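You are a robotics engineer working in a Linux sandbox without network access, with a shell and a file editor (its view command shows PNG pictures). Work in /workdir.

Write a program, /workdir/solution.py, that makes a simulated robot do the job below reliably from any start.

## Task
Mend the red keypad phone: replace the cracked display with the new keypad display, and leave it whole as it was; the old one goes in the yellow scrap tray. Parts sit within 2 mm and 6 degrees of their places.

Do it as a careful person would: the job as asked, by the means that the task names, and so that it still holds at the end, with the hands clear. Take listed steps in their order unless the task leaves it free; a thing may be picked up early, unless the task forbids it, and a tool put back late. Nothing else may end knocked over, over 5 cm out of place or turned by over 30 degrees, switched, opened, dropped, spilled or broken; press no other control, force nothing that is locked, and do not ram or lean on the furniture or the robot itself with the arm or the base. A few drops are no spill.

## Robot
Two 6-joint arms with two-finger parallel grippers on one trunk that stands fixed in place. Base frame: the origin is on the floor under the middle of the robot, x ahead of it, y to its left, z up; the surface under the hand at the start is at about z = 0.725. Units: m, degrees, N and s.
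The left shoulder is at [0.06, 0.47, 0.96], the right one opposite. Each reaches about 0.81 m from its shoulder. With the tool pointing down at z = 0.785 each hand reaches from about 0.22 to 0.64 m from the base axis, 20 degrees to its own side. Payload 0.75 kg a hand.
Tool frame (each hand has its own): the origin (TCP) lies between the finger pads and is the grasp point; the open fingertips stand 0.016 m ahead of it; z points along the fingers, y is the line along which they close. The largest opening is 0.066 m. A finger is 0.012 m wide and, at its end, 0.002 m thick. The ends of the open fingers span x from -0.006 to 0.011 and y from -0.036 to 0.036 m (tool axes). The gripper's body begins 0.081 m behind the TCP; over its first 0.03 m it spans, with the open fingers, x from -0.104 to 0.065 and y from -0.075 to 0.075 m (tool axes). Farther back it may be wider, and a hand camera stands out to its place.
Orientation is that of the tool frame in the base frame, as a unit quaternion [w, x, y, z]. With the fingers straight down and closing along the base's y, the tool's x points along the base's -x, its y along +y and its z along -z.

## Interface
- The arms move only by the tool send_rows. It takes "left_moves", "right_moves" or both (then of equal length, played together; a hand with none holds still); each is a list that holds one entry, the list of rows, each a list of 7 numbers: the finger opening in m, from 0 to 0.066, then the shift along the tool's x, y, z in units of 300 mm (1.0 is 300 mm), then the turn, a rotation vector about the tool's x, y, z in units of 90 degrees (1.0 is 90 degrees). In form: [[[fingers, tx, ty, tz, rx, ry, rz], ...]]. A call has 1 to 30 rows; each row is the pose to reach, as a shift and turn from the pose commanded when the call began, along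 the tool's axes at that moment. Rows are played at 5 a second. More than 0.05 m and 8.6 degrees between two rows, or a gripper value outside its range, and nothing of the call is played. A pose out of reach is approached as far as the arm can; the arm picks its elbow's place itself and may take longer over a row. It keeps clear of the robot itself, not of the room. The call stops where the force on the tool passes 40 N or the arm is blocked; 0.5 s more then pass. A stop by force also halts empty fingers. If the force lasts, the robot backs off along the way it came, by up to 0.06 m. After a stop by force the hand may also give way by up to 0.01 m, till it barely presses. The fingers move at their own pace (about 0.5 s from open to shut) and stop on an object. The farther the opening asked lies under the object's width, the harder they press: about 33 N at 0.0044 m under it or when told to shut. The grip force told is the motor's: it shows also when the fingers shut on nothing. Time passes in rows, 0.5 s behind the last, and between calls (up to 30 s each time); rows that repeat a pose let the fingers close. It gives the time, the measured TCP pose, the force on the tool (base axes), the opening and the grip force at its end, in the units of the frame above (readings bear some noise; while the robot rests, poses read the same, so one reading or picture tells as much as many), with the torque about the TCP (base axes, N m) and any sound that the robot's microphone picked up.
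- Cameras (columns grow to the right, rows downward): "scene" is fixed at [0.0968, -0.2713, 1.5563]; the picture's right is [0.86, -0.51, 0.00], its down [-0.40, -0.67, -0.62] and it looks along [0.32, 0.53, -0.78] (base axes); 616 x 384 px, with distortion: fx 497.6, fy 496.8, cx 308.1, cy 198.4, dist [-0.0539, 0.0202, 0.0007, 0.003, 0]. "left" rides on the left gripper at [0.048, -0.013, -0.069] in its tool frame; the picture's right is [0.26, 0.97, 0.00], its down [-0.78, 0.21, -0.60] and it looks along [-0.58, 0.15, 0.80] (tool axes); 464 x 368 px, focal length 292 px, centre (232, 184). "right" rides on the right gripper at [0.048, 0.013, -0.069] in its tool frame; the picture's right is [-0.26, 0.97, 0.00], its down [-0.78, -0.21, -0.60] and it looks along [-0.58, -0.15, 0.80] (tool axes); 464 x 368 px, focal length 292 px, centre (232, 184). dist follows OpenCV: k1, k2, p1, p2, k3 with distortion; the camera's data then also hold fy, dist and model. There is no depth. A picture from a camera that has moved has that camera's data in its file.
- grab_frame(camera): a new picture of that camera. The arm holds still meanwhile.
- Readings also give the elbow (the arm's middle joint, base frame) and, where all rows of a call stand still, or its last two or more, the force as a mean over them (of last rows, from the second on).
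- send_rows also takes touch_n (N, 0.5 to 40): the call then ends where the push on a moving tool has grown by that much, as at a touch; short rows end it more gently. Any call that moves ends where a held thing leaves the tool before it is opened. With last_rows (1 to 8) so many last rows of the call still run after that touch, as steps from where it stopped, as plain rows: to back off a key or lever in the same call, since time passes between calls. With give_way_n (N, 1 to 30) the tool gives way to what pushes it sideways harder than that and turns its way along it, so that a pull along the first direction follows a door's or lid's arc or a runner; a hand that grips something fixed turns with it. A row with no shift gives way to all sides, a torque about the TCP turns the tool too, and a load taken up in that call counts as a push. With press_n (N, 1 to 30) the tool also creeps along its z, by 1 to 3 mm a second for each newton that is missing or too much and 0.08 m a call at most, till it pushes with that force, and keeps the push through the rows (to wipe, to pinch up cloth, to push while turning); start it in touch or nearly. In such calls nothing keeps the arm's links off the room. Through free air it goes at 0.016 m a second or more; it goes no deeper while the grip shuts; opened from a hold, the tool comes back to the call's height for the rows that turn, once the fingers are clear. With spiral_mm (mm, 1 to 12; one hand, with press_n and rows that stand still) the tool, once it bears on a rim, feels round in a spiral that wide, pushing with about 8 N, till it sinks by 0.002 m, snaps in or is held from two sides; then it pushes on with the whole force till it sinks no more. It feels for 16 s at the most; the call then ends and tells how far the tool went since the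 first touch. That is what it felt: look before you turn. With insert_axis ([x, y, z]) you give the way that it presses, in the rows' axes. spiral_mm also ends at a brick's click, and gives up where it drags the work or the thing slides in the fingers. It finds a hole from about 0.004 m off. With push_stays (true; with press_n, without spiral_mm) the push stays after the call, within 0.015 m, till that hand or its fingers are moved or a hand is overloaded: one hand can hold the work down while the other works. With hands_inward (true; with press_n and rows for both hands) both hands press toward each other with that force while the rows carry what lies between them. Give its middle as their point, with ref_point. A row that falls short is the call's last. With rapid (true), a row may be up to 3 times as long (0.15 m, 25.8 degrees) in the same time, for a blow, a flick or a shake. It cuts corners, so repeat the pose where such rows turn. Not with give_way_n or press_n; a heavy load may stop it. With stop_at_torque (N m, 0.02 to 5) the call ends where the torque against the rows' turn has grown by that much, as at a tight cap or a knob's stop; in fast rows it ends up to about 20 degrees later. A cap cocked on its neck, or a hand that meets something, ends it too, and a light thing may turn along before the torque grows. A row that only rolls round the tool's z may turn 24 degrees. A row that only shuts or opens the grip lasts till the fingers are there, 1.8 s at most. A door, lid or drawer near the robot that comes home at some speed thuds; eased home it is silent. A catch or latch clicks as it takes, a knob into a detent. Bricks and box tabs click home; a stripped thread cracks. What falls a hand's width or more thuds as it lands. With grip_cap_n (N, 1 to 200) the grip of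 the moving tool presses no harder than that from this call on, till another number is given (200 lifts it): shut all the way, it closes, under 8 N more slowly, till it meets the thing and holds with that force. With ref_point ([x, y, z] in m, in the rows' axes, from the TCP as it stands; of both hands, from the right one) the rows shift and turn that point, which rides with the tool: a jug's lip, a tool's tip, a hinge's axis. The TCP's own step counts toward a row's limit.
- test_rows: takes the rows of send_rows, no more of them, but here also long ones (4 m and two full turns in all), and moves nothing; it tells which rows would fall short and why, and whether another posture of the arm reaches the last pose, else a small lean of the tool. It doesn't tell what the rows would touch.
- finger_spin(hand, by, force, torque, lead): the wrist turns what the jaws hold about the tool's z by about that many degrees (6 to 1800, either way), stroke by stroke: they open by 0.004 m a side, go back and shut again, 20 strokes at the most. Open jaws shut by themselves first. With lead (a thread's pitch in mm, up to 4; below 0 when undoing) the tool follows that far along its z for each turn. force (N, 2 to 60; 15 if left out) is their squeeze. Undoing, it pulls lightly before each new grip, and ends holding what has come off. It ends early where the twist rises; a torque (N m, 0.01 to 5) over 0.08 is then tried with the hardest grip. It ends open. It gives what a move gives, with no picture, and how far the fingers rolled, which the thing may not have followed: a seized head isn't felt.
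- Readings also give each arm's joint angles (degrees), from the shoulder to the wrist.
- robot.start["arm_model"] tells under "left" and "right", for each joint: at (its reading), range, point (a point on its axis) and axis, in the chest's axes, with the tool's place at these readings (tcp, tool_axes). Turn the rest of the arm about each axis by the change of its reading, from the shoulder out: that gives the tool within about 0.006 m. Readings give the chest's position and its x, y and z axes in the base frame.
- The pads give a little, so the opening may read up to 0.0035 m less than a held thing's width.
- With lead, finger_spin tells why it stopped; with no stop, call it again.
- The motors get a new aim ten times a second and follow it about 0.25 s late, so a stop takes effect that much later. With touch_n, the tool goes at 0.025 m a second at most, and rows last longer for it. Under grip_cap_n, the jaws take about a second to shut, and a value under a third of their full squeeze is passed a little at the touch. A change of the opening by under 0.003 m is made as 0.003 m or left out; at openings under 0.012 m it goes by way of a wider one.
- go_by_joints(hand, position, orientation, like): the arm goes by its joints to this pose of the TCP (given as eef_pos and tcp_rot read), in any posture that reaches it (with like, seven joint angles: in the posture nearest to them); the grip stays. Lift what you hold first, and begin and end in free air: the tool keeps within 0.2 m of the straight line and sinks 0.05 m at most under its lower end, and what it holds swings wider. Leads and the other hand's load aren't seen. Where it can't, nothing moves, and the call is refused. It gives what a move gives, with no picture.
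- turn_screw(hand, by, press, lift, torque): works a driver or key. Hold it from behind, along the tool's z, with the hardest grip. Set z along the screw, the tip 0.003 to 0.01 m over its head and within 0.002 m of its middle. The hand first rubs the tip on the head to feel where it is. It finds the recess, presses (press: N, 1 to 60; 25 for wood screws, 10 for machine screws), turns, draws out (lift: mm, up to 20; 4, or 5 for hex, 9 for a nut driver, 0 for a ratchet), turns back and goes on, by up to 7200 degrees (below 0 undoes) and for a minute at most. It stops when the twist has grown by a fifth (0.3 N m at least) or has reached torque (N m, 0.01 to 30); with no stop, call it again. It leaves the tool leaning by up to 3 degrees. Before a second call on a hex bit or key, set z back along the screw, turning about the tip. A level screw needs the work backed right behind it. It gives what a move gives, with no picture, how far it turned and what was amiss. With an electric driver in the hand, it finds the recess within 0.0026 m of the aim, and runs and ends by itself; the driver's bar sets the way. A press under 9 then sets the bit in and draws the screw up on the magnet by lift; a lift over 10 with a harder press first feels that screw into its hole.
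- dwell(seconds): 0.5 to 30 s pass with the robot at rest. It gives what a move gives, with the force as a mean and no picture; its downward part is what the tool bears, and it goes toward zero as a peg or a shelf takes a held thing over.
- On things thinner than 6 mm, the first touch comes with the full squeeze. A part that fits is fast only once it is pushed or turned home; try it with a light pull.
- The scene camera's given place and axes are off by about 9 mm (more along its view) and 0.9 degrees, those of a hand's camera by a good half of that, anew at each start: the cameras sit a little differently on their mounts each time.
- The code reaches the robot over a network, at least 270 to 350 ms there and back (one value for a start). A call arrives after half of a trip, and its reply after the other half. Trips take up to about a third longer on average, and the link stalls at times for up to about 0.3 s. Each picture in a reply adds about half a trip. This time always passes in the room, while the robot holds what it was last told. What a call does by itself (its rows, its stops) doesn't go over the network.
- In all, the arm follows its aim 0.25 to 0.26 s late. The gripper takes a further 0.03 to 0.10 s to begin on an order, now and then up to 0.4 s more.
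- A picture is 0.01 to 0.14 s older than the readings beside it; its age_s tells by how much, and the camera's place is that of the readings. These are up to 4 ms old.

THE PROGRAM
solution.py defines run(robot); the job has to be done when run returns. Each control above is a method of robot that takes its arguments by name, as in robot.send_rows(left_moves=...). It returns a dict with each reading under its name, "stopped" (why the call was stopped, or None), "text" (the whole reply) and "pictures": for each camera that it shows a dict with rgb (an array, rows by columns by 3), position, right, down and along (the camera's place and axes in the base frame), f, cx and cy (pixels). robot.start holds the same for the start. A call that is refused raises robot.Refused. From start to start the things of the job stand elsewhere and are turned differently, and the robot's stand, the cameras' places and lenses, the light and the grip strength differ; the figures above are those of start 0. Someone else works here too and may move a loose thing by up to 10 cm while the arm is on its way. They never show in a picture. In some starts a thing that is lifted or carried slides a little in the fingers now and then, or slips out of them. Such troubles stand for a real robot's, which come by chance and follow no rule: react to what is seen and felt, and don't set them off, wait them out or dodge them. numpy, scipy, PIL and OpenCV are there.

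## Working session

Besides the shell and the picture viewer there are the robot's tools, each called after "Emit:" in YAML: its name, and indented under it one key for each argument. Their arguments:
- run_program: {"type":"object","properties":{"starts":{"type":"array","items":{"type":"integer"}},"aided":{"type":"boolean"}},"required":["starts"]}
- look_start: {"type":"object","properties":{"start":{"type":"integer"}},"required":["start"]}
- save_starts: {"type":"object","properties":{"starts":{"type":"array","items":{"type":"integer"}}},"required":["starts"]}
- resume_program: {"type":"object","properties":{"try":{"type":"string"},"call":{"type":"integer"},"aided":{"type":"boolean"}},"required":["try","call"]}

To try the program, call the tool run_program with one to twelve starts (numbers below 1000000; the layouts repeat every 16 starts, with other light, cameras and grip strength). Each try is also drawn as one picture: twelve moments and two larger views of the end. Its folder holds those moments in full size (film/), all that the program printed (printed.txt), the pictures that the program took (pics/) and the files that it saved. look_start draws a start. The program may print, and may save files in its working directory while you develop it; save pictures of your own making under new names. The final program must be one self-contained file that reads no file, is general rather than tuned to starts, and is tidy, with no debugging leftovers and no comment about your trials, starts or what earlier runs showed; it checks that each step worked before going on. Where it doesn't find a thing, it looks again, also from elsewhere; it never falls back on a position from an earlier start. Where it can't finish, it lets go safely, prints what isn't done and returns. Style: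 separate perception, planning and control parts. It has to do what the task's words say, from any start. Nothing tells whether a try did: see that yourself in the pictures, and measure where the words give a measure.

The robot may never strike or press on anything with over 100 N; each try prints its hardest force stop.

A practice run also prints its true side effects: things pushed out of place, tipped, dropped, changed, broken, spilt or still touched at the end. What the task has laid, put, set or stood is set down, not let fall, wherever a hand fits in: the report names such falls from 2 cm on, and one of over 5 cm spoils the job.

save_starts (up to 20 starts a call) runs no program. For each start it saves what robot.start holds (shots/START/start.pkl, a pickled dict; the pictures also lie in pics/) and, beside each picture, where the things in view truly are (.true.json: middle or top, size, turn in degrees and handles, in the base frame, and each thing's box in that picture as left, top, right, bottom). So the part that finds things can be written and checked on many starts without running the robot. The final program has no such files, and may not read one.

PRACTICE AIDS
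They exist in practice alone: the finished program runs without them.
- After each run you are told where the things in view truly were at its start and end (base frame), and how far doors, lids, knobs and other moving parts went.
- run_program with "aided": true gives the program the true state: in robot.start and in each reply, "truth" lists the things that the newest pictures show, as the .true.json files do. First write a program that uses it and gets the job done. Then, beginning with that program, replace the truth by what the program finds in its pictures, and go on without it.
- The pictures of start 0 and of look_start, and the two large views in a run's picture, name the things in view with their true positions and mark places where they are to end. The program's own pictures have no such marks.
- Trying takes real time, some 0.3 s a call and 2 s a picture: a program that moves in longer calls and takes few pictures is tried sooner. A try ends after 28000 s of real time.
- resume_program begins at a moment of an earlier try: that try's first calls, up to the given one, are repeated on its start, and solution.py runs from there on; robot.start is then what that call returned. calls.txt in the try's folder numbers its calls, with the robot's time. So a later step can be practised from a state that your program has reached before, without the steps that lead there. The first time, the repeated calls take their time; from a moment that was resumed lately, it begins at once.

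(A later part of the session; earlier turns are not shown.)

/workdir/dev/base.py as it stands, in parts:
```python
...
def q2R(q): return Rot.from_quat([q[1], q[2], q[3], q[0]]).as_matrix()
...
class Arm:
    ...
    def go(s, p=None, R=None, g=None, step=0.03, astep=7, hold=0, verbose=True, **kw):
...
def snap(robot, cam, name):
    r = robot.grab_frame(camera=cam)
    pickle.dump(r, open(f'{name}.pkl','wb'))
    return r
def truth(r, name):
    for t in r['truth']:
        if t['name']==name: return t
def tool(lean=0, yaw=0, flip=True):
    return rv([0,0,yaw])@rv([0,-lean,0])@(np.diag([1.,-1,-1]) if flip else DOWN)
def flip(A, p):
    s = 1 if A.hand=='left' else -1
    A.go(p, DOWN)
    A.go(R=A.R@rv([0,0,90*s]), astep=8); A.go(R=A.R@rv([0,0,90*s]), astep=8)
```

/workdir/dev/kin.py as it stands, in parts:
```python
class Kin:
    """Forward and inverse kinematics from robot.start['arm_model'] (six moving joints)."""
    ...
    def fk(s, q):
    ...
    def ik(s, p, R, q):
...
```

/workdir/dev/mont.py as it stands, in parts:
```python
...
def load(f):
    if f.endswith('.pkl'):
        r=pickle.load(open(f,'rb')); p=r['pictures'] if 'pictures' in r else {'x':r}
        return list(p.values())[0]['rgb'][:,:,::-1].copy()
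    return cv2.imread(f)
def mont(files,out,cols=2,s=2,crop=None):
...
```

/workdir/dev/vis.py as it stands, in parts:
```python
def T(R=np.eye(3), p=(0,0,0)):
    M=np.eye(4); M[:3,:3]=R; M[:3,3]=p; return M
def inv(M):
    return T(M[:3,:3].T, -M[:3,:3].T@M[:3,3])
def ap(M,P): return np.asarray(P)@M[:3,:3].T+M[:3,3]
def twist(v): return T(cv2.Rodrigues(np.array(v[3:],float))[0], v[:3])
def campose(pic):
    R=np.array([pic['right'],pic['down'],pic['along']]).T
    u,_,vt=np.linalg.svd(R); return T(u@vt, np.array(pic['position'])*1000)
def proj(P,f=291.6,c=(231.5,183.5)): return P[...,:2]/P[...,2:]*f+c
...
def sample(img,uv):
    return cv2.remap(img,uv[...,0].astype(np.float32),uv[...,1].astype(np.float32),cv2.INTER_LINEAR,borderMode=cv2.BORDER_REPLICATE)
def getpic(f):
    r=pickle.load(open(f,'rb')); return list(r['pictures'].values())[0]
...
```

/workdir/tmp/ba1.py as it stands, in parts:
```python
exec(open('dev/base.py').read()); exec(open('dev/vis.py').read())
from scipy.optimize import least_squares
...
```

```bash
cd /workdir; python3 - <<'E'
s=open('dev/vis.py').read()
s=s.replace("""    return cv2.remap(img,uv[...,0].astype(np.float32),uv[...,1].astype(np.float32),cv2.INTER_LINEAR,borderMode=cv2.BORDER_REPLICATE)""","""    m=uv.reshape(len(uv),-1,2).astype(np.float32)
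    return cv2.remap(img,m,None,cv2.INTER_LINEAR,borderMode=cv2.BORDER_REPLICATE).reshape(uv.shape[:-1]+img.shape[2:])""")
open('dev/vis.py','w').write(s)
E
python3 tmp/ba1.py
```

```text
{'vx': 79.85, 'vy': 41.86, 'vr': 6.38, 'vz': 11.55, 'cr': 7.17, 'cz0': 27.47, 'f': 292.08, 'cx': 55.96} 0.09324666186942979
{'vx': 79.8, 'vy': 41.84, 'vr': 6.35, 'vz': 11.47, 'cr': 7.17, 'cz0': 27.25, 'f': 292.22, 'cx': 55.9} 0.0762544363736222
{'vx': 79.78, 'vy': 41.83, 'vr': 6.35, 'vz': 11.46, 'cr': 7.18, 'cz0': 27.19, 'f': 292.25, 'cx': 55.89} 0.07445747965633415
{'vx': 79.77, 'vy': 41.83, 'vr': 6.35, 'vz': 11.46, 'cr': 7.19, 'cz0': 27.16, 'f': 292.26, 'cx': 55.88} 0.07379877072172272
0 268 0.11 dpos [ 5.6  7.  -3.6] drot [ 2.64  1.35 -2.28]
1 245 0.11 dpos [ 6.9  7.4 -3.5] drot [ 2.79  1.42 -2.24]
2 239 0.17 dpos [ 7.1  7.7 -3.2] drot [ 2.73  1.5  -2.23]
3 288 0.08 dpos [ 7.2  5.9 -1.7] drot [ 1.22  2.19 -2.75]
4 291 0.08 dpos [ 6.5  5.6 -1.3] drot [ 0.52  2.25 -2.9 ]
7 155 0.07 dpos [ 4.6  8.6 -5. ] drot [ 2.39  2.53 -2.19]
8 205 0.14 dpos [ 8.3  3.6 -2.2] drot [ 1.75  1.62 -2.31]
9 300 0.05 dpos [ 4.6  4.  -7.2] drot [ 2.54  1.79 -1.53]
10 289 0.05 dpos [ 5.1  4.4 -6.4] drot [ 2.73  1.43 -1.46]
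11 262 0.07 dpos [ 4.9  4.9 -6.1] drot [ 2.81  1.12 -1.4 ]
12 287 0.08 dpos [ 4.6  4.6 -6.4] drot [ 2.7   1.27 -1.43]
13 237 0.06 dpos [ 0.9  2.3 -5.2] drot [ 1.19  2.37 -2.22]
14 277 0.07 dpos [ 0.4  2.3 -5.2] drot [ 1.05  2.36 -2.24]
15 242 0.05 dpos [ 8.3  5.4 -4.6] drot [ 3.11 -0.04 -0.86]
18 243 0.05 dpos [ 5.3  4.4 -6.4] drot [ 2.73  1.35 -1.42]
22 260 0.06 dpos [ 5.1  4.6 -6.3] drot [ 2.72  1.34 -1.43]
```

```bash
cd /workdir; cat > tmp/f1.py <<'E'
exec(open('dev/base.py').read()); exec(open('dev/vis.py').read())
import sys; sys.path.insert(0,'dev'); from mont import mont
for h in ('left','right'):
    Ms=[]
    for i in range(16):
        d=pickle.load(open(f'shots/{i}/start.pkl','rb')); pic=d['pictures'][h] if 'pictures' in d else d[h]
        Ms.append(inv(T(q2R(d[h+'_tcp_rot']),np.array(d[h+'_eef_pos'])*1e3))@campose(pic))
    Ms=np.array(Ms); print(h,Ms.mean(0),Ms.std(0).max(0))
    M=inv(Ms.mean(0))
    for y in(-33,33):
        print(y,[np.round(proj(ap(M,[x,y,16.])),1) for x in (-6,6,11)])
ims=[]
for f in ['runs/003_start1/a10.pkl','runs/003_start1/a11.pkl','runs/004_start3/b20.pkl']:
    im=getpic(f)['rgb'][:,:,::-1]; im=(255*(im/255.)**0.55).astype(np.uint8)
    ims.append(im[60:260,60:400])
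mont(ims,'tmp/m0.png',2,2.7)
E
python3 tmp/f1.py
```

```text
left [[  0.2561  -0.7756  -0.5769  48.0876]
 [  0.9667   0.2058   0.1524 -12.7186]
 [  0.0005  -0.5967   0.8024 -69.7183]
 [  0.       0.       0.       1.    ]] [0.0012 0.0008 0.0013 0.8276]
-33 [array([130.9, 143.3]), array([133.2, 110. ]), array([134.2,  94.6])]
33 [array([314.3, 184.1]), array([329., 157.]), array([335.8, 144.5])]
right [[ -0.2563  -0.7759  -0.5765  47.9576]
 [  0.9666  -0.2058  -0.1528  12.5607]
 [ -0.      -0.5964   0.8027 -69.1656]
 [  0.       0.       0.       1.    ]] [0.0012 0.0008 0.0013 0.7245]
-33 [array([148.7, 184.7]), array([134. , 157.5]), array([127.2, 145. ])]
33 [array([333.1, 143.7]), array([331. , 110.3]), array([330. ,  94.8])]
```

View /workdir/tmp/m0.png

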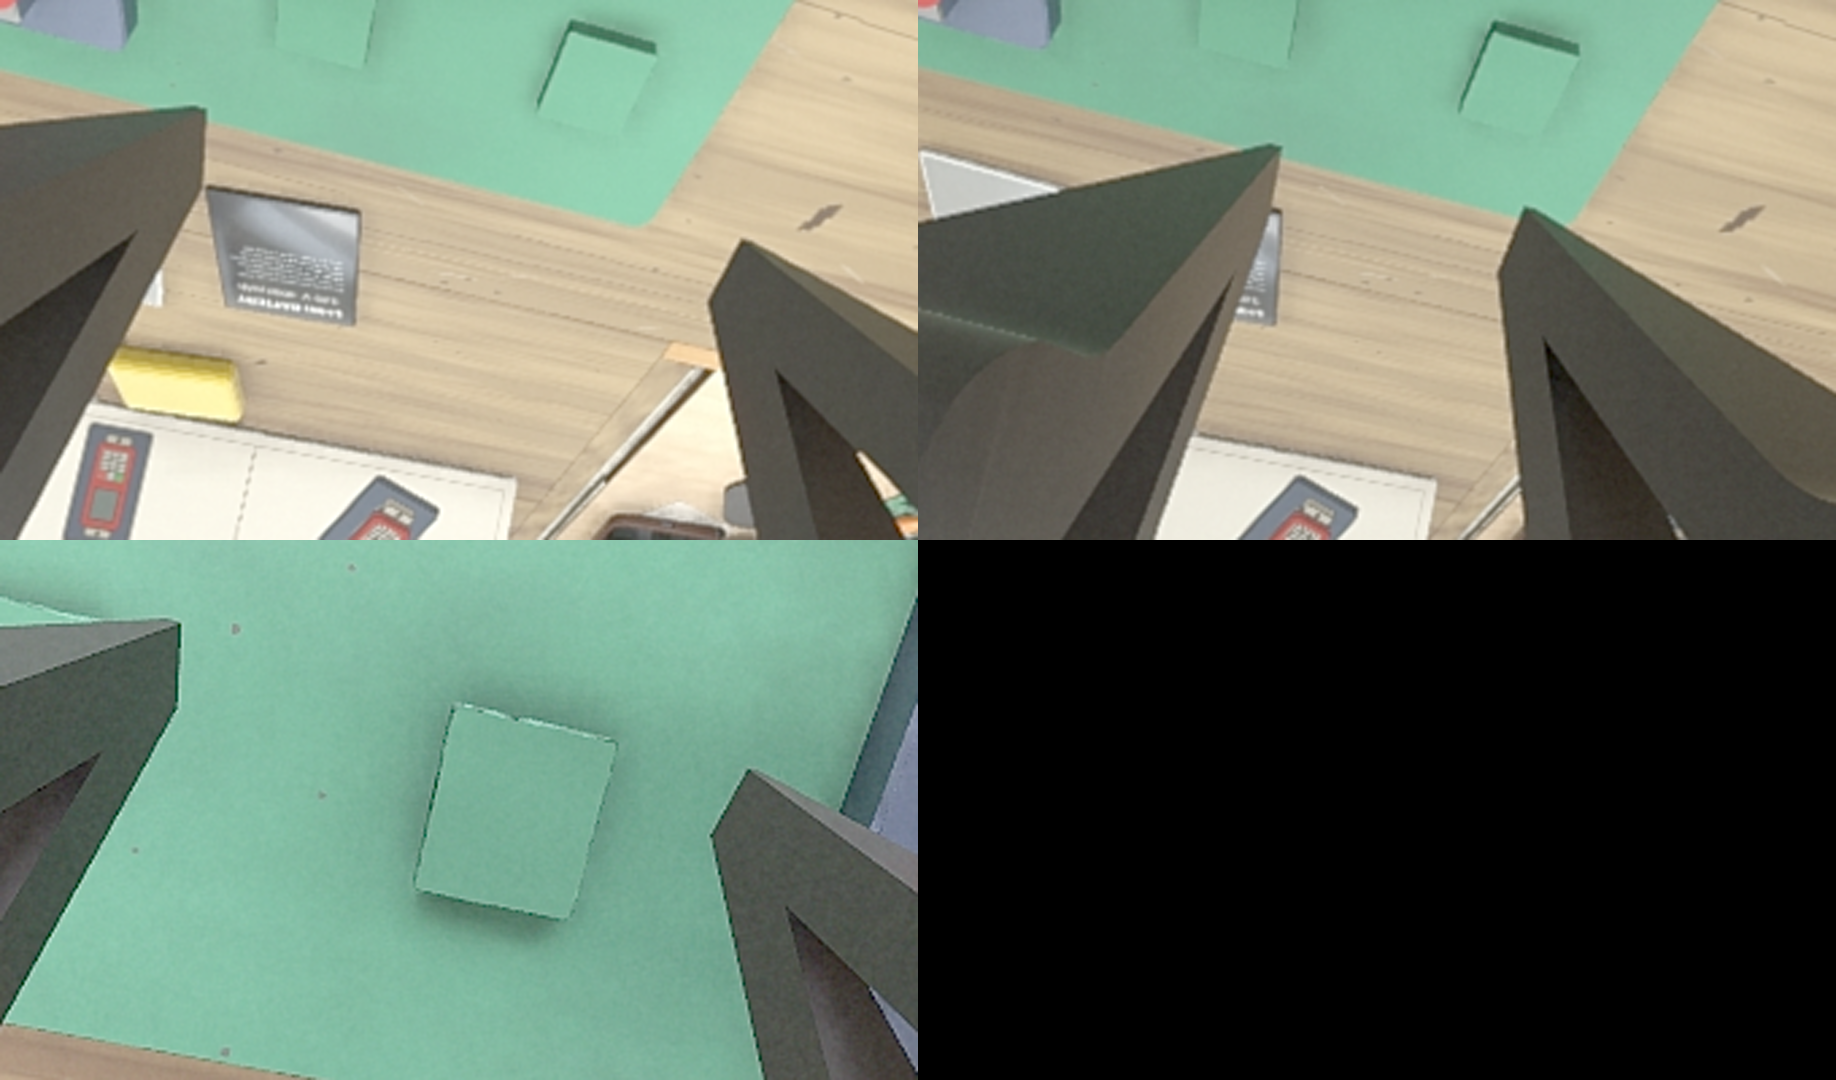

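```bash
cd /workdir; cat > tmp/f2.py <<'E'
exec(open('dev/base.py').read()); exec(open('dev/vis.py').read())
from scipy.optimize import least_squares
from scipy.sparse import lil_matrix
import sys; sys.path.insert(0,'dev'); from mont import mont
def mount(h):
    s=1 if h=='left' else -1
    R=np.array([[.2562*s,-.7757,-.5767],[.9666,.2058*s,.1526*s],[0,-.5966,.8025]]); u,_,vt=np.linalg.svd(R)
    return T(u@vt,(48,-12.6*s,-69.3))
G=dict(w=6.,a=.3,b=.35,th=2.,gap=0.,tz=0.,a2=.3,xs=0.)
def lines(G,g):
    P=[];D=[];O=[]
    for s in(-1,1):
        y=s*(g/2+G['gap'])
        for x in np.linspace(-.7,.7,10): P.append((x*G['w'],y,16)); D.append((1,0,0)); O.append((0,0,1))
        for t in np.linspace(2,40,24):
            P.append((-G['w']-G['a']*t,y,16-t)); D.append((-G['a'],0,-1)); O.append((-1,0,0))
        for t in np.linspace(2,32,24):
            P.append((G['w']+G['a']*t,y+s*(G['th']+G['b']*t),16-t)); D.append((G['a'],s*G['b'],-1)); O.append((1,0,0))
    return np.array(P),np.array(D,float),np.array(O,float)
def match(I,M,G,g,rng):
    P,D,O=lines(G,g); uv=proj(ap(M,P)); t=proj(ap(M,P+D*.1))-uv; t/=np.linalg.norm(t,axis=1)[:,None]
    n=np.c_[t[:,1],-t[:,0]]
    ctr=np.c_[0*P[:,0],np.sign(P[:,1])*(g/2+1),P[:,2]-3]
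    n*=np.sign((n*(uv-proj(ap(M,ctr)))).sum(1))[:,None]
    s=np.arange(-rng-1,rng+1.01,.25); prof=sample(I,uv[:,None]+s[None,:,None]*n[:,None])
    gr=(prof[:,8:]-prof[:,:-8])*(prof[:,:-8]<110); ss=s[4:-4]; k=gr.argmax(1); st=gr.max(1)
    gr=(prof[:,8:]-prof[:,:-8])
    w=np.clip(gr-0.6*st[:,None],0,None)*(np.abs(ss[None]-ss[k][:,None])<2); d=(w*ss).sum(1)/(w.sum(1)+1e-9)
    q=uv+d[:,None]*n
    ok=(st>15)&(k>0)&(k<len(ss)-1)&(q[:,0]>2)&(q[:,0]<461)&(q[:,1]>2)&(q[:,1]<365)
    return ok,q,n,d,P
def coarse(I,M0,G,g):
    P,D,O=lines(G,g); best=[]
    uv=proj(ap(M0,P)); _,_,n,_,_=match(I,M0,G,g,2); Is=cv2.GaussianBlur(np.minimum(I,130),(0,0),2)
    r=np.arange(-12,12.1,1.5); S=np.stack(np.meshgrid(r,r,r),-1).reshape(-1,3)
    uv=proj(ap(M0,P)[None]+S[:,None])
    sc=(sample(Is,uv+3*n)-sample(Is,uv-3*n)).mean(1)
    return T(p=S[sc.argmax()])@M0
V=[]
for h in('left','right'):
  for i in range(16):
    d=pickle.load(open(f'shots/{i}/start.pkl','rb')); pic=d['pictures'][h] if 'pictures' in d else d[h]
    V.append([h,i,[(cv2.GaussianBlur(pic['rgb'].astype(np.float32).max(2),(0,0),.7),65.9)],pic['rgb']])
V[1][2].append((cv2.GaussianBlur(getpic('runs/003_start1/a11.pkl')['rgb'].astype(np.float32).max(2),(0,0),.7),30.0))
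V[1][2].append((cv2.GaussianBlur(getpic('runs/003_start1/a3.pkl')['rgb'].astype(np.float32).max(2),(0,0),.7),65.9))
for v in V: v.append(coarse(v[2][0][0],inv(mount(v[0])),G,65.9))
keys=['w','a','b','th','gap']
for rng in [20,12,8,5,3,3]:
    ms=[[match(I,v[4],G,g,rng) for I,g in v[2]] for v in V]
    def res(x):
        g=dict(G); g.update(zip(keys,x[:len(keys)])); o=[]
        for j,v in enumerate(V):
            M=v[4]@twist(x[len(keys)+6*j:][:6])
            for (I,op),(ok,q,n,d,P) in zip(v[2],ms[j]):
                o.append(((proj(ap(M,lines(g,op)[0][ok]))-q[ok])*n[ok]).sum(1))
            o.append(Rot.from_matrix((mount(v[0])@M)[:3,:3]).as_rotvec(degrees=True)*(3 if rng>5 else .3))
        return np.concatenate(o)
    cnt=[sum(m[0].sum() for m in mm)+3 for mm in ms]
    S=lil_matrix((sum(cnt),len(keys)+6*len(V))); S[:,:len(keys)]=1; a=0
    for j,c in enumerate(cnt): S[a:a+c,len(keys)+6*j:len(keys)+6*j+6]=1; a+=c
    r=least_squares(res,np.r_[[G[k] for k in keys],np.zeros(6*len(V))],loss='cauchy',f_scale=max(.4,rng/6),jac_sparsity=S,x_scale='jac',max_nfev=20)
    G.update(zip(keys,r.x[:len(keys)]))
    for j,v in enumerate(V): v[4]=v[4]@twist(r.x[len(keys)+6*j:][:6])
    print({k:round(float(G[k]),3) for k in keys},np.median(np.abs(r.fun)))
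E=[]
for v in V:
    ok,q,n,d,P=match(v[2][0][0],v[4],G,65.9,3); C=inv(v[4]); N=mount(v[0])
    E.append(np.r_[C[:3,3]-N[:3,3],Rot.from_matrix(C[:3,:3]@N[:3,:3].T).as_rotvec(degrees=True)])
    if v[1]<6: print(v[0],v[1],ok.sum(),round(np.median(np.abs(d[ok])),2),np.round(E[-1],2))
E=np.array(E); print(E[:16].mean(0),E[16:].mean(0),E.std(0))
for I,g in V[1][2]:
    ok,q,n,d,P=match(I,V[1][4],G,g,3); print(np.round(np.where(ok,d,9),1))
E
python3 tmp/f2.py
```

```text
{'w': 5.97, 'a': 0.218, 'b': 0.307, 'th': 2.478, 'gap': -0.194} 0.7732648233885682
{'w': 5.554, 'a': 0.205, 'b': 0.269, 'th': 2.268, 'gap': -0.606} 0.5219662150813889
{'w': 5.285, 'a': 0.201, 'b': 0.284, 'th': 1.759, 'gap': -0.723} 0.30673411598594935
{'w': 5.072, 'a': 0.201, 'b': 0.286, 'th': 1.737, 'gap': -0.759} 0.21702471547580787
{'w': 4.988, 'a': 0.202, 'b': 0.287, 'th': 1.662, 'gap': -0.755} 0.15688029561136363
{'w': 4.932, 'a': 0.204, 'b': 0.287, 'th': 1.622, 'gap': -0.751} 0.13813633578302725
left 0 109 0.15 [-2.52  2.42 -9.09  2.37  2.63  1.12]
left 1 116 0.13 [-7.79  3.78 -1.42  1.98  2.05  1.17]
left 2 114 0.12 [-8.94  4.51 -0.66  1.17  2.38  0.84]
left 3 112 0.13 [-10.81   3.82   2.79   1.31   1.66   0.17]
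left 4 114 0.17 [-4.45  3.95 -5.84  1.74  2.57  0.54]
left 5 111 0.12 [-13.25   7.74   1.43   0.81   1.58   0.09]
right 0 116 0.1 [-8.72 -4.9   3.91 -1.41  1.89 -0.68]
right 1 116 0.11 [-13.8   -5.83   1.15  -1.52   0.97  -0.24]
right 2 115 0.13 [-3.94 -3.7  -5.22 -1.36  2.74 -0.57]
right 3 115 0.08 [-8.75 -4.63 -0.43 -2.05  1.9  -0.3 ]
right 4 51 0.14 [ -2.42 -11.67 -23.6   -0.45   2.44   0.19]
right 5 59 0.12 [ -3.54   2.56 -19.8   -3.16   1.81  -1.5 ]
[-7.318   3.964  -1.9718  1.7384  2.2756  0.6322] [-7.0319 -4.1598 -2.4892 -1.7867  2.2471 -0.6951] [2.9245 4.8323 6.8663 1.8685 0.5024 0.8783]
[ 0.3  0.4  0.2  0.2  0.1  0.1  0.   0.   0.1  0.3  0.   0.1  0.4  0.2 -0.6 -0.4 -0.2 -0.1 -0.2 -0.2 -0.1 -0.1 -0.  -0.1 -0.1 -0.2  0.2 -0.   0.1 -0.1 -0.
  0.7  0.1 -0.  -0.1 -0.1  0.   0.4  1.3 -0.6 -0.2 -0.1 -0.1 -0.1 -0.1 -0.2 -0.1 -0.2 -0.1 -0.  -0.2 -0.1 -0.2 -0.2 -0.3 -0.2 -0.4 -0.2  0.4  0.4  0.3  0.2
  0.   0.  -0.  -0.1 -0.1 -0.2 -0.2 -0.2 -0.1 -0.  -0.1 -0.1 -0.2 -0.1 -0.   0.   0.  -0.1 -0.1 -0.1  0.  -0.   0.1 -0.  -0.1 -0.2 -0.1 -0.1 -0.1  0.2 -0.6
 -0.4 -0.4 -0.4 -0.4 -0.4 -0.3 -0.3 -0.2 -0.2 -0.2 -0.4 -0.1 -0.1 -0.2  0.  -0.  -0.1 -0.1 -0.1 -0.   0.2 -0.   0.2]
[ 9.   0.  -0.1 -0.1 -0.2 -0.  -0.1 -0.1 -0.  -0.2 -0.6 -0.7 -0.9 -1.1 -1.2 -1.8 -2.2 -2.4 -2.5  9.   9.   9.   9.   9.   9.   9.   9.   9.   9.   9.   9.
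  9.   9.   9.   0.   0.2  0.1  0.2  0.2  0.3  0.5  0.5  0.6  0.7  0.9  0.9  0.9  1.   1.1  1.2  1.3  1.3  1.5  1.6  1.7  1.8  2.   2.1 -1.7 -1.7 -1.8 -1.9
 -1.8 -2.  -2.  -2.  -2.2 -2.2 -2.1 -2.3 -2.4  9.   9.   9.   9.   9.   9.   9.   9.   9.   9.   9.   9.   9.   9.   9.  -2.   9.   9.   9.   2.1 -1.1  0.2
  0.4  0.5  0.6  0.7  0.7  0.8  0.9  0.9  1.1  1.2  1.3  1.3  1.4  1.6  1.9  1.8  1.9  2.   2.2  2.4  2.3  2.5  9. ]
[ 0.2  0.3  0.2  0.2  0.1  0.1 -0.  -0.1  0.1  0.2  0.1  0.1  0.  -0.  -0.2 -0.1 -0.1 -0.1 -0.1 -0.2 -0.2 -0.   0.   0.  -0.1 -0.1 -0.  -0.  -0.  -0.1 -0.1
  0.1 -0.  -0.2  0.   0.   0.   0.2  0.   0.   0.1  0.1  0.   0.   0.1 -0.1  0.  -0.1 -0.1 -0.  -0.1 -0.  -0.2 -0.1 -0.3 -0.1 -0.3 -0.1  0.5  0.4  0.3  0.2
  0.1  0.1  0.  -0.  -0.  -0.1 -0.1 -0.1 -0.  -0.1 -0.1 -0.1 -0.2 -0.1 -0.1 -0.  -0.1 -0.1 -0.1 -0.1 -0.  -0.1  0.   0.  -0.  -0.1  0.1  0.1 -0.3  0.  -0.5
 -0.3 -0.4 -0.4 -0.4 -0.2 -0.2 -0.2 -0.3  9.   9.  -0.2 -0.1 -0.1 -0.2 -0.1 -0.1 -0.1  0.  -0.   0.   0.2 -0.   0.2]
```

```bash
cd /workdir; cat > dev/e3.py <<'E'
def run(robot):
    c = np.array(truth(robot.start,'phone vice')['centre']); c[2]=0.764
    for h in ('left','right'):
        A = Arm(robot,h)
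        s = 1 if h=='left' else -1
        flip(A, [0.33,0.22*s,0.95])
        A.go([0.37,0.13 if h=='left' else -0.14,0.80], tool(30))
        for g in (0.066,0.054,0.044,0.036,0.02,0.066):
            A.go(g=g,hold=3); snap(robot,h,f'{h}{int(g*1000)}')
        A.go([0.33,0.22*s,0.95])
E
cat dev/base.py dev/e3.py > solution.py
```

```text
(no output)
```

Emit:
run_program:
  starts: [2,8]
  aided: true

```text
start 2: the program ran to its end; ended at 52 s after 34 calls; force stops 0; side effects: none; picture: runs/005_start2/film.png
truly, at the start (base frame, m): new keypad display middle [0.367, -0.075, 0.738], turned -90.0 degrees; grey keypad middle [0.343, 0.02, 0.763], turned -90.0 degrees; keypad phone body middle [0.37, 0.02, 0.753], turned -90.0 degrees; steel display bezel middle [0.392, 0.02, 0.76], turned -90.0 degrees; red front cover middle [0.37, 0.02, 0.76], turned -90.0 degrees; cracked display middle [0.392, 0.02, 0.758], turned -90.0 degrees; scrap top [0.37, -0.16, 0.733], turned -90.0 degrees; yellow scrap tray middle [0.37, -0.16, 0.74], turned -90.0 degrees; phone vice middle [0.37, 0.02, 0.742], turned -90.0 degrees; green repair mat middle [0.37, 0.02, 0.73], turned -90.0 degrees; red screwdriver middle [0.57, -0.137, 0.732], turned -86.0 degrees; charger switch middle [0.525, -0.3, 0.747], turned to -12.0 degrees (shut -12.0, open 12.0); spare battery middle [0.574, -0.055, 0.727], turned -88.0 degrees; battery charger middle [0.57, -0.27, 0.737], turned -90.0 degrees; spare battery middle [0.562, 0.03, 0.727], turned -93.0 degrees; spare battery middle [0.55, 0.115, 0.727], turned -84.0 degrees
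truly, at the end (base frame, m): new keypad display middle [0.367, -0.075, 0.738], turned -90.0 degrees; grey keypad middle [0.343, 0.02, 0.763], turned -90.0 degrees; keypad phone body middle [0.37, 0.02, 0.753], turned -90.0 degrees; steel display bezel middle [0.392, 0.02, 0.76], turned -90.0 degrees; red front cover middle [0.37, 0.02, 0.76], turned -90.0 degrees; cracked display middle [0.392, 0.02, 0.758], turned -90.0 degrees; scrap top [0.37, -0.16, 0.733], turned -90.0 degrees; yellow scrap tray middle [0.37, -0.16, 0.74], turned -90.0 degrees; phone vice middle [0.37, 0.02, 0.742], turned -90.0 degrees; green repair mat middle [0.37, 0.02, 0.73], turned -90.0 degrees; charger switch middle [0.525, -0.3, 0.747], turned to -12.0 degrees (shut -12.0, open 12.0); red screwdriver middle [0.57, -0.137, 0.732], turned -86.0 degrees; battery charger middle [0.57, -0.27, 0.737], turned -90.0 degrees; spare battery middle [0.55, 0.115, 0.727], turned -84.0 degrees; spare battery middle [0.574, -0.055, 0.727], turned -88.0 degrees; spare battery middle [0.562, 0.03, 0.727], turned -93.0 degrees
truly, parts that move: charger switch turns from -12 (shut) to 12 (open) degrees: -12 at the start, -12 to -12 on the way, -12 at the end
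.33 0.22 0.95] err mm [-0.4 -1.5 -2.2] deg [-0.24  0.57  0.32] F [1.9, -1.7, 0.8] op 0.066 0.1 stop None
t=8.3 cmd [0.33 0.22 0.95] err mm [-0.1 -1.4 -2. ] deg [-0.11  0.34  0.46] F [1.7, -1.8, -0.5] op 0.066 0.1 stop None
t=10.3 cmd [0.37 0.13 0.8 ] err mm [-0.1  1.7  4. ] deg [-0.31  0.45  0.27] F [-2.4, 2.1, 1.9] op 0.066 0.0 stop None
t=11.9 cmd [0.37 0.13 0.8 ] err mm [1.  0.8 4.2] deg [-0.14  0.2   0.08] F [-1.7, 2.3, 0.9] op 0.066 0.0 stop None
t=14.0 cmd [0.37 0.13 0.8 ] err mm [1.1 1.  4.3] deg [-0.06  0.2   0.22] F [-2.0, 3.3, 0.7] op 0.054 0.1 stop None
t=16.3 cmd [0.37 0.13 0.8 ] err mm [1.4 0.3 4.5] deg [-0.34  0.09  0.38] F [-0.5, 2.0, 0.9] op 0.0441 0.0 stop None
t=18.6 cmd [0.37 0.13 0.8 ] err mm [ 1.4 -0.3  4.2] deg [-0.42  0.09  0.24] F [-1.6, 1.9, 1.8] op 0.036 0.0 stop None
t=20.8 cmd [0.37 0.13 0.8 ] err mm [ 1.4 -0.8  4.2] deg [-0.53  0.09  0.21] F [-1.2, 0.8, 0.7] op 0.0201 0.1 stop None
t=23.3 cmd [0.37 0.13 0.8 ] err mm [ 1.4 -0.6  4.2] deg [-0.42  0.09  0.24] F [-1.1, 1.7, 0.0] op 0.0657 0.0 stop None
t=25.8 cmd [0.33 0.22 0.95] err mm [ 0.3 -4.5 -1.3] deg [-0.61  0.09  0.07] F [1.4, -2.6, 0.1] op 0.0657 0.1 stop None
t=27.4 cmd [ 0.33 -0.22  0.95] err mm [-0.2  2.4 -1.4] deg [-0.34  0.34 -0.23] F [2.0, 2.9, 0.2] op 0.066 0.2 stop None
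t=30.6 cmd [ 0.33 -0.22  0.95] err mm [-0.9  1.6 -2.1] deg [ 0.08  0.41 -0.49] F [1.0, 2.0, -1.1] op 0.066 0.1 stop None
t=33.8 cmd [ 0.33 -0.22  0.95] err mm [-1.1  1.1 -1.7] deg [ 0.    0.34 -0.34] F [1.5, 1.2, 0.3] op 0.066 0.1 stop None
t=35.8 cmd [ 0.37 -0.14  0.8 ] err mm [-0.5 -2.6  1.9] deg [-0.02  0.34 -0.36] F [-0.6, -2.1, 1.1] op 0.066 0.0 stop None
t=37.4 cmd [ 0.37 -0.14  0.8 ] err mm [ 0.3 -2.2  1.8] deg [ 0.06  0.2  -0.22] F [-1.0, -2.3, 0.6] op 0.066 0.0 stop None
t=39.7 cmd [ 0.37 -0.14  0.8 ] err mm [ 0.7 -1.8  2. ] deg [ 0.09  0.09 -0.33] F [-0.1, -1.4, 1.5] op 0.054 0.0 stop None
t=42.0 cmd [ 0.37 -0.14  0.8 ] err mm [ 1.3 -0.4  2.2] deg [ 0.3  -0.02  0.2 ] F [-0.4, -0.5, 0.0] op 0.0441 0.1 stop None
t=44.2 cmd [ 0.37 -0.14  0.8 ] err mm [ 0.8 -0.9  1.7] deg [ 0.2  -0.02 -0.3 ] F [-1.7, -1.4, 0.6] op 0.036 0.0 stop None
t=46.5 cmd [ 0.37 -0.14  0.8 ] err mm [ 1.3 -0.6  2.1] deg [ 0.14 -0.27 -0.08] F [-0.8, -1.5, 1.5] op 0.0201 0.0 stop None
t=49.0 cmd [ 0.37 -0.14  0.8 ] err mm [ 1.  -0.4  1.9] deg [ 0.28 -0.13 -0.16] F [-0.8, -1.8, 1.1] op 0.066 0.0 stop None
t=51.4 cmd [ 0.33 -0.22  0.95] err mm [ 0.3  3.2 -1.8] deg [ 0.19 -0.13  0.17] F [1.7, 2.5, -0.8] op 0.066 0.1 stop None

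start 8: the program ran to its end; ended at 53 s after 34 calls; force stops 0; side effects: none; picture: runs/005_start8/film.png
truly, at the start (base frame, m): new keypad display middle [0.367, -0.125, 0.738], turned -90.0 degrees; grey keypad middle [0.342, -0.03, 0.763], turned -90.0 degrees; keypad phone body middle [0.37, -0.03, 0.753], turned -90.0 degrees; steel display bezel middle [0.391, -0.03, 0.76], turned -90.0 degrees; red front cover middle [0.37, -0.03, 0.76], turned -90.0 degrees; cracked display middle [0.391, -0.03, 0.758], turned -90.0 degrees; scrap top [0.37, -0.21, 0.733], turned -90.0 degrees; yellow scrap tray middle [0.37, -0.21, 0.74], turned -90.0 degrees; charger switch middle [0.525, -0.35, 0.747], turned to -12.0 degrees (shut -12.0, open 12.0); red screwdriver middle [0.57, -0.187, 0.732], turned -86.0 degrees; battery charger middle [0.57, -0.32, 0.737], turned -90.0 degrees; phone vice middle [0.37, -0.03, 0.742], turned -90.0 degrees; green repair mat middle [0.37, -0.03, 0.73], turned -90.0 degrees; spare battery middle [0.574, -0.105, 0.727], turned -88.0 degrees; spare battery middle [0.55, 0.065, 0.727], turned -84.0 degrees; spare battery middle [0.562, -0.02, 0.727], turned -93.0 degrees
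truly, at the end (base frame, m): new keypad display middle [0.367, -0.125, 0.738], turned -90.0 degrees; grey keypad middle [0.342, -0.03, 0.763], turned -90.0 degrees; keypad phone body middle [0.37, -0.03, 0.753], turned -90.0 degrees; steel display bezel middle [0.391, -0.03, 0.76], turned -90.0 degrees; red front cover middle [0.37, -0.03, 0.76], turned -90.0 degrees; cracked display middle [0.391, -0.03, 0.758], turned -90.0 degrees; scrap top [0.37, -0.21, 0.733], turned -90.0 degrees; yellow scrap tray middle [0.37, -0.21, 0.74], turned -90.0 degrees; phone vice middle [0.37, -0.03, 0.742], turned -90.0 degrees; green repair mat middle [0.37, -0.03, 0.73], turned -90.0 degrees; charger switch middle [0.525, -0.35, 0.747], turned to -12.0 degrees (shut -12.0, open 12.0); red screwdriver middle [0.57, -0.187, 0.732], turned -86.0 degrees; battery charger middle [0.57, -0.32, 0.737], turned -90.0 degrees; spare battery middle [0.574, -0.105, 0.727], turned -88.0 degrees; spare battery middle [0.55, 0.065, 0.727], turned -84.0 degrees; spare battery middle [0.562, -0.02, 0.727], turned -93.0 degrees
truly, parts that move: charger switch turns from -12 (shut) to 12 (open) degrees: -12 at the start, -12 to -12 on the way, -12 at the end
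0.22 0.95] err mm [-1.  -0.2 -2.1] deg [0.24 0.4  0.4 ] F [1.1, -0.7, 0.0] op 0.0659 0.1 stop None
t=8.2 cmd [0.33 0.22 0.95] err mm [-0.6 -0.3 -2.1] deg [0.11 0.23 0.69] F [0.5, -0.4, -0.1] op 0.0659 0.0 stop None
t=10.4 cmd [0.37 0.13 0.8 ] err mm [-1.2  1.7  5.5] deg [-0.03  0.34  0.11] F [-1.3, 2.2, 1.0] op 0.0659 0.1 stop None
t=12.1 cmd [0.37 0.13 0.8 ] err mm [-0.3  0.9  5.2] deg [ 0.03 -0.02 -0.11] F [-1.3, 2.1, 1.7] op 0.0659 0.1 stop None
t=14.4 cmd [0.37 0.13 0.8 ] err mm [ 0.5 -0.3  5.7] deg [-0.39 -0.13  0.13] F [0.0, 0.8, 0.5] op 0.054 0.1 stop None
t=16.8 cmd [0.37 0.13 0.8 ] err mm [ 0.6 -0.3  5.8] deg [-0.39 -0.13  0.13] F [-0.2, 1.7, 0.4] op 0.044 0.0 stop None
t=18.9 cmd [0.37 0.13 0.8 ] err mm [ 0.8 -0.5  5.5] deg [-0.28 -0.27  0.16] F [-0.1, 3.3, 1.4] op 0.0359 0.1 stop None
t=21.2 cmd [0.37 0.13 0.8 ] err mm [ 0.9 -0.5  5.6] deg [-0.28 -0.27  0.16] F [-0.7, 2.4, 1.0] op 0.02 0.1 stop None
t=23.6 cmd [0.37 0.13 0.8 ] err mm [ 1.  -0.6  5.7] deg [-0.31 -0.27  0.27] F [-0.3, 0.9, 0.4] op 0.0659 0.1 stop None
t=26.2 cmd [0.33 0.22 0.95] err mm [-0.4 -2.9 -0.1] deg [-0.39 -0.38  0.13] F [2.0, -2.6, 0.6] op 0.0659 0.1 stop None
t=27.7 cmd [ 0.33 -0.22  0.95] err mm [ 2.2 -0.4 -2.7] deg [-0.34  0.23  0.34] F [3.2, 1.8, -0.1] op 0.0659 0.0 stop None
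t=30.9 cmd [ 0.33 -0.22  0.95] err mm [ 1.2 -0.8 -2.2] deg [-0.41 -0.08 -0.49] F [0.7, 0.8, -0.8] op 0.0659 0.0 stop None
t=34.3 cmd [ 0.33 -0.22  0.95] err mm [ 0.6 -0.7 -2.4] deg [-0.46  0.11 -0.57] F [0.5, 1.1, -0.2] op 0.0659 0.1 stop None
t=36.5 cmd [ 0.37 -0.14  0.8 ] err mm [ 2.7 -2.2  1.2] deg [-0.19  0.09 -0.17] F [-0.8, -2.1, 1.8] op 0.0659 0.1 stop None
t=38.1 cmd [ 0.37 -0.14  0.8 ] err mm [ 3.5 -1.4  0.9] deg [-0.3  -0.13 -0.2 ] F [-1.0, -2.8, 1.6] op 0.0659 0.0 stop None
t=40.5 cmd [ 0.37 -0.14  0.8 ] err mm [ 3.6 -1.   1. ] deg [-0.05 -0.13 -0.25] F [-0.8, -2.6, 0.1] op 0.054 0.0 stop None
t=42.6 cmd [ 0.37 -0.14  0.8 ] err mm [ 4.1 -0.8  1.2] deg [-0.22 -0.27 -0.06] F [-0.9, -1.0, 1.7] op 0.044 0.0 stop None
t=45.0 cmd [ 0.37 -0.14  0.8 ] err mm [ 4.1 -1.   1.4] deg [-0.3  -0.38 -0.2 ] F [-0.7, -2.0, 0.7] op 0.0359 0.2 stop None
t=47.4 cmd [ 0.37 -0.14  0.8 ] err mm [4.3 0.8 1.6] deg [ 0.11 -0.6   0.03] F [0.2, -1.2, 1.1] op 0.02 0.1 stop None
t=49.8 cmd [ 0.37 -0.14  0.8 ] err mm [3.7 0.4 1.3] deg [ 0.06 -0.27 -0.22] F [-1.5, -2.3, -0.3] op 0.0655 0.1 stop None
t=52.4 cmd [ 0.33 -0.22  0.95] err mm [ 2.4  3.1 -1.4] deg [-0.06 -0.27  0.22] F [0.6, 2.4, 0.3] op 0.0655 0.1 stop None
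```

```bash
cd /workdir; python3 - <<'E'
s=open('tmp/f2.py').read()
s=s.replace("G=dict(w=6.,a=.3,b=.35,th=2.,gap=0.,tz=0.,a2=.3,xs=0.)","G=dict(w=5.5,a=.22,b=.35,th=2.,gap=0.,c=0.03,a2=.22,xs=0.)")
s=s.replace("P.append((-G['w']-G['a']*t,y,16-t))","P.append((-G['w']-G['a2']*t,y+s*G['c']*t,16-t))")
s=s.replace("keys=['w','a','b','th','gap']","keys=['w','a','a2','b','th','gap','c']")
s=s.replace("for v in V: v.append(coarse","""for st in (2,8):
  for h in('left','right'):
    V.append([h,0,[(cv2.GaussianBlur(getpic(f'runs/005_start{st}/{h}{g}.pkl')['rgb'].astype(np.float32).max(2),(0,0),.7),g-(.2 if g==66 else 0)) for g in (66,54,44,36)],None])
V=[v for j,v in enumerate(V) if j not in (20,21)]
for v in V: v.append(coarse""")
s=s.replace("for rng in [20,12,8,5,3,3]","for rng in [15,12,8,8,5,5,3,3]")
s=s.replace("if v[1]<6:","if v[1]<1:").replace("E[:16].mean(0),E[16:].mean(0)","E[:16].mean(0),E[16:30].mean(0)")
s=s.replace("for I,g in V[1][2]:\n    ok,q,n,d,P=match(I,V[1][4],G,g,3); print(np.round(np.where(ok,d,9),1))","for I,g in V[-2][2]:\n    ok,q,n,d,P=match(I,V[-2][4],G,g,3); print(np.round(np.where(ok,d,9),1)[::3])")
open('tmp/f2.py','w').write(s)
E
python3 tmp/f2.py
```

```text
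{'w': 5.268, 'a': 0.223, 'a2': 0.239, 'b': 0.351, 'th': 1.735, 'gap': -0.158, 'c': 0.047} 0.32154903316249417
{'w': 5.138, 'a': 0.226, 'a2': 0.255, 'b': 0.354, 'th': 1.643, 'gap': -0.157, 'c': 0.051} 0.21904727010782285
{'w': 5.08, 'a': 0.226, 'a2': 0.263, 'b': 0.359, 'th': 1.602, 'gap': -0.148, 'c': 0.054} 0.17044909330855365
{'w': 5.04, 'a': 0.226, 'a2': 0.271, 'b': 0.36, 'th': 1.576, 'gap': -0.136, 'c': 0.057} 0.1529659547096397
{'w': 5.014, 'a': 0.226, 'a2': 0.275, 'b': 0.363, 'th': 1.566, 'gap': -0.131, 'c': 0.059} 0.12713773412333873
{'w': 4.992, 'a': 0.227, 'a2': 0.28, 'b': 0.364, 'th': 1.575, 'gap': -0.124, 'c': 0.061} 0.12152931609684747
{'w': 4.979, 'a': 0.227, 'a2': 0.281, 'b': 0.365, 'th': 1.59, 'gap': -0.12, 'c': 0.061} 0.11306062647749748
{'w': 4.969, 'a': 0.226, 'a2': 0.283, 'b': 0.366, 'th': 1.604, 'gap': -0.117, 'c': 0.062} 0.11123746601421547
left 0 108 0.14 [ 2.62 -0.45 -8.87  1.27 -0.04  0.53]
right 0 114 0.11 [-4.75 -2.68  4.32 -0.39 -0.52 -0.17]
left 0 69 1.26 [ -0.24   1.04 -10.28  -0.47  -0.04  -1.41]
right 0 112 0.26 [ 0.46 -1.3  -4.73 -0.39  0.31 -0.07]
left 0 114 0.23 [-2.99 -0.09 -5.22  1.09  0.41  0.05]
right 0 101 0.55 [-6.81  0.36 -6.65 -1.15  0.3   0.05]
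[-3.1979  1.7984 -1.0265  0.6601 -0.1642  0.1855] [-3.4572 -1.5961  0.7166 -0.6693 -0.1763 -0.1509] [3.3265 2.86   5.128  0.7615 0.36   0.4283]
[-0.2 -0.1 -0.3 -0.2 -0.  -0.2 -0.  -0.2  0.   0.1  0.4  0.2  0.1  0.   0.  -0.1 -0.3 -0.4 -0.4 -0.5  0.3  0.4  0.2  0.1  0.1  0.3  0.1  0.2  0.2  0.2  0.4
 -0.  -0.  -0.2 -0.3 -0.3 -0.3 -0.2  9. ]
[ 0.2  0.3  0.4  0.2  0.2  0.2  0.1 -0.  -0.1 -0.1 -0.2 -0.2  0.1  0.1  0.  -0.  -0.2 -0.3 -0.3 -0.3  0.4  0.3  0.3  0.8  0.   0.  -0.2 -0.2 -0.3 -0.5 -0.5
 -0.1 -0.   0.  -0.2 -0.2 -0.1 -0.2 -0.2]
[ 0.4  0.3  0.3  0.4  0.1 -0.  -0.1 -0.2 -0.4 -0.5 -0.9 -0.9  0.1  0.1  0.1  0.1  0.1 -0.1 -0.1 -0.2  0.1  0.2  0.   0.6 -0.1 -0.4 -0.5 -0.7 -1.  -1.1 -1.4
 -0.1 -0.   0.1  0.   0.   0.   0.1  0.2]
[ 0.3  0.3  0.3  0.5  0.2 -0.1 -0.2 -0.5 -0.7 -0.7 -1.2 -1.3 -0.1  0.1  0.1  0.2  0.2  0.1  0.2  0.2  0.  -0.1 -0.  -0.7 -0.5 -0.6 -1.  -1.1 -1.2 -1.6  1.9
  0.   0.   0.3  0.1  0.1  0.2  0.1  0.3]
```

```bash
cd /workdir; cat >> dev/vis.py <<'E'
def ba(resv,G,keys,poses,scale,iters=6):
    """resv(j,G,M)->residuals of view j; Gauss-Newton with Cauchy weights"""
    G=dict(G); poses=list(poses); k=len(keys); n=k+6*len(poses)
    for it in range(iters):
        H=np.zeros((n,n)); b=np.zeros(n); al=[]
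        for j,M in enumerate(poses):
            r=resv(j,G,M); al.append(r)
            J=np.array([(resv(j,{**G,a:G[a]+1e-4},M)-r)/1e-4 for a in keys]+[(resv(j,G,M@twist(e*1e-5))-r)/1e-5 for e in np.eye(6)]).T
            w=1/(1+(r/scale)**2); ix=np.r_[np.arange(k),k+6*j+np.arange(6)]
            H[np.ix_(ix,ix)]+=J.T@(J*w[:,None]); b[ix]+=J.T@(w*r)
        x=-np.linalg.solve(H+1e-3*np.eye(n),b)
        for a,d in zip(keys,x): G[a]+=d
        poses=[M@twist(x[k+6*j:k+6*j+6]) for j,M in enumerate(poses)]
    sd=np.sqrt(np.diag(np.linalg.inv(H+1e-3*np.eye(n)))[:k])*scale
    return G,poses,np.median(np.abs(np.concatenate(al))),sd
E
python3 - <<'E'
s=open('tmp/f2.py').read()
a=s.index("    def res(x):"); b=s.index("E=[]")
s=s[:a]+"""    def resv(j,g,M):
        o=[((proj(ap(M,lines(g,op)[0][ok]))-q[ok])*n[ok]).sum(1) for (I,op),(ok,q,n,d,P) in zip(V[j][2],ms[j])]
        o.append(Rot.from_matrix((mount(V[j][0])@M)[:3,:3]).as_rotvec(degrees=True)*(1 if rng>5 else .3))
        return np.concatenate(o)
    G,Ms,e,sd=ba(resv,G,keys,[v[4] for v in V],max(.4,rng/6))
    for v,M in zip(V,Ms): v[4]=M
    print({k:round(float(G[k]),3) for k in keys},round(e,3))
print(sd)
"""+s[b:]
open('tmp/f2.py','w').write(s)
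E
python3 tmp/f2.py
```

```text
{'w': 4.813, 'a': 0.203, 'a2': 0.358, 'b': 0.433, 'th': 2.2, 'gap': -0.265, 'c': 0.095} 0.116
{'w': 4.817, 'a': 0.204, 'a2': 0.365, 'b': 0.435, 'th': 2.358, 'gap': -0.263, 'c': 0.102} 0.102
{'w': 4.821, 'a': 0.205, 'a2': 0.362, 'b': 0.431, 'th': 2.4, 'gap': -0.205, 'c': 0.101} 0.093
{'w': 4.813, 'a': 0.207, 'a2': 0.359, 'b': 0.425, 'th': 2.518, 'gap': -0.147, 'c': 0.099} 0.095
{'w': 4.819, 'a': 0.21, 'a2': 0.354, 'b': 0.421, 'th': 2.562, 'gap': -0.071, 'c': 0.098} 0.092
{'w': 4.848, 'a': 0.208, 'a2': 0.357, 'b': 0.425, 'th': 2.313, 'gap': -0.086, 'c': 0.099} 0.085
{'w': 4.86, 'a': 0.207, 'a2': 0.357, 'b': 0.428, 'th': 2.237, 'gap': -0.096, 'c': 0.099} 0.081
{'w': 4.858, 'a': 0.207, 'a2': 0.357, 'b': 0.427, 'th': 2.246, 'gap': -0.097, 'c': 0.1} 0.08
[0.0239 0.0048 0.0052 0.0059 0.1312 0.0273 0.0012]
left 0 108 0.11 [ 2.87 -2.32 -8.47  0.43 -0.2   0.16]
right 0 113 0.07 [-4.83 -1.38  4.55  0.28 -0.47  0.1 ]
left 0 102 0.18 [-4.97  0.89 -0.45 -0.55  0.12  0.08]
right 0 112 0.08 [ 0.92  0.69 -4.34  0.54  0.04  0.39]
left 0 113 0.05 [-2.89 -2.24 -4.92  0.04  0.32 -0.42]
right 0 101 0.35 [-7.12  2.86 -6.52  0.1   0.45  0.56]
[-3.2665  0.3261 -0.819  -0.064  -0.1193 -0.1178] [-3.5569 -0.0894  0.9738  0.0808 -0.1258  0.1712] [3.5212 2.766  4.8776 0.287  0.2853 0.3567]
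[-0.1 -0.1 -0.3 -0.3  0.  -0.2 -0.  -0.1 -0.  -0.  -0.2 -0.1  0.3  0.2  0.1  0.1  0.1  0.  -0.  -0.  -0.1 -0.  -0.2 -0.2 -0.2 -0.1 -0.2 -0.1 -0.2 -0.1 -0.1
  0.3  0.2  0.2  0.2  0.2  0.1 -0.   9. ]
[ 0.1  0.2  0.1 -0.1  0.2  0.3  0.1  0.1  0.2  0.1  0.  -0.1  0.  -0.  -0.1 -0.1  0.1 -0.1 -0.1 -0.1  0.2  0.1  0.1  0.4 -0.   0.1  0.2  0.1  0.1  0.1 -0.
  0.   0.  -0.   0.  -0.  -0.  -0.  -0.1]
[ 0.3  0.1  0.1  0.   0.2  0.1  0.1  0.2  0.   0.1 -0.  -0.2 -0.  -0.1  0.1 -0.   0.1  0.   0.  -0.   0.   0.2  0.1  0.4  0.1  0.2  0.1  0.1  0.   0.1 -0.
  0.1 -0.  -0.  -0.   0.  -0.  -0.1 -0. ]
[ 0.1 -0.  -0.   0.   0.2  0.1  0.2  9.   9.   9.   9.   9.  -0.1 -0.  -0.   0.   0.1  0.   0.1  0.   0.1  0.   0.1 -0.5 -0.  -0.  -0.  -0.1 -0.1  0.7 -0.5
 -0.   0.  -0.1 -0.1 -0.1 -0.1 -0.  -0.1]
```

```bash
cd /workdir; python3 - <<'E'
s=open('tmp/f2.py').read()
s=s.replace("xs=0.)","xs=0.,tz=0.)").replace("'gap','c']","'gap','c','tz']")
s=s.replace("P.append((x*G['w'],y,16))","P.append((x*G['w'],y,16+x*G['tz']))").replace("y+s*G['c']*t,16-t))","y+s*G['c']*t,16-t-G['tz']))").replace("G['b']*t),16-t))","G['b']*t),16-t+G['tz']))")
open('tmp/f3.py','w').write(s)
E
python3 tmp/f3.py | sed -n '8,9p;16p'; cat > tmp/k2.py <<'E'
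exec(open('dev/base.py').read()); exec(open('dev/kin.py').read())
d=pickle.load(open('shots/3/start.pkl','rb')); K=Kin(d,'left')
S=pickle.load(open('runs/004_start3/stic.pkl','rb'))
X=[];Y=[]
for p,R,r in S:
    qr=np.radians(np.array(r['left_joint angles'])[K.keep]); qc=K.ik(p,R,qr)[0]; J=K.fk(qr)[2]
    X.append(qr-qc); Y.append(J.T@np.r_[r['left_ft_force'],r['left_moment']])
X=np.array(X);Y=np.array(Y)
for i in range(6):
    a=np.polyfit(X[:,i],Y[:,i],1); print(i,a,np.degrees(-a[1]/a[0]),np.std(Y[:,i]-np.polyval(a,X[:,i])),np.degrees(np.percentile(X[:,i],[8,92])))
E
python3 tmp/k2.py
```

```text
{'w': 4.859, 'a': 0.206, 'a2': 0.359, 'b': 0.427, 'th': 2.254, 'gap': -0.096, 'c': 0.1, 'tz': -0.023} 0.08
[0.0239 0.0056 0.006  0.0059 0.1319 0.0273 0.0012 0.0433]
[-3.3895  0.3302 -0.883  -0.0622 -0.0388 -0.1164] [-3.6778 -0.0912  0.9108  0.08   -0.0451  0.1706] [3.5187 2.7656 4.8795 0.288  0.2849 0.3565]
0 [18.1624  0.0602] -0.19005892172967181 0.23506631983518547 [-0.6004  0.2081]
1 [24.8078 -0.1043] 0.24085583521434428 0.35616273111285873 [-0.2096  1.2262]
2 [104.4752   0.1555] -0.0852702446770444 0.3771848367281991 [-0.5802  0.4755]
3 [-15.8921  -0.3084] -1.111729607708529 0.09681526010943375 [-1.2765 -0.9273]
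4 [-95.7434   0.2692] 0.16110636856296176 0.39552225854412415 [0.0152 0.3676]
5 [ 5.1941 -0.06  ] 0.6621969558482634 0.031188222160570538 [0.2716 0.9889]
```

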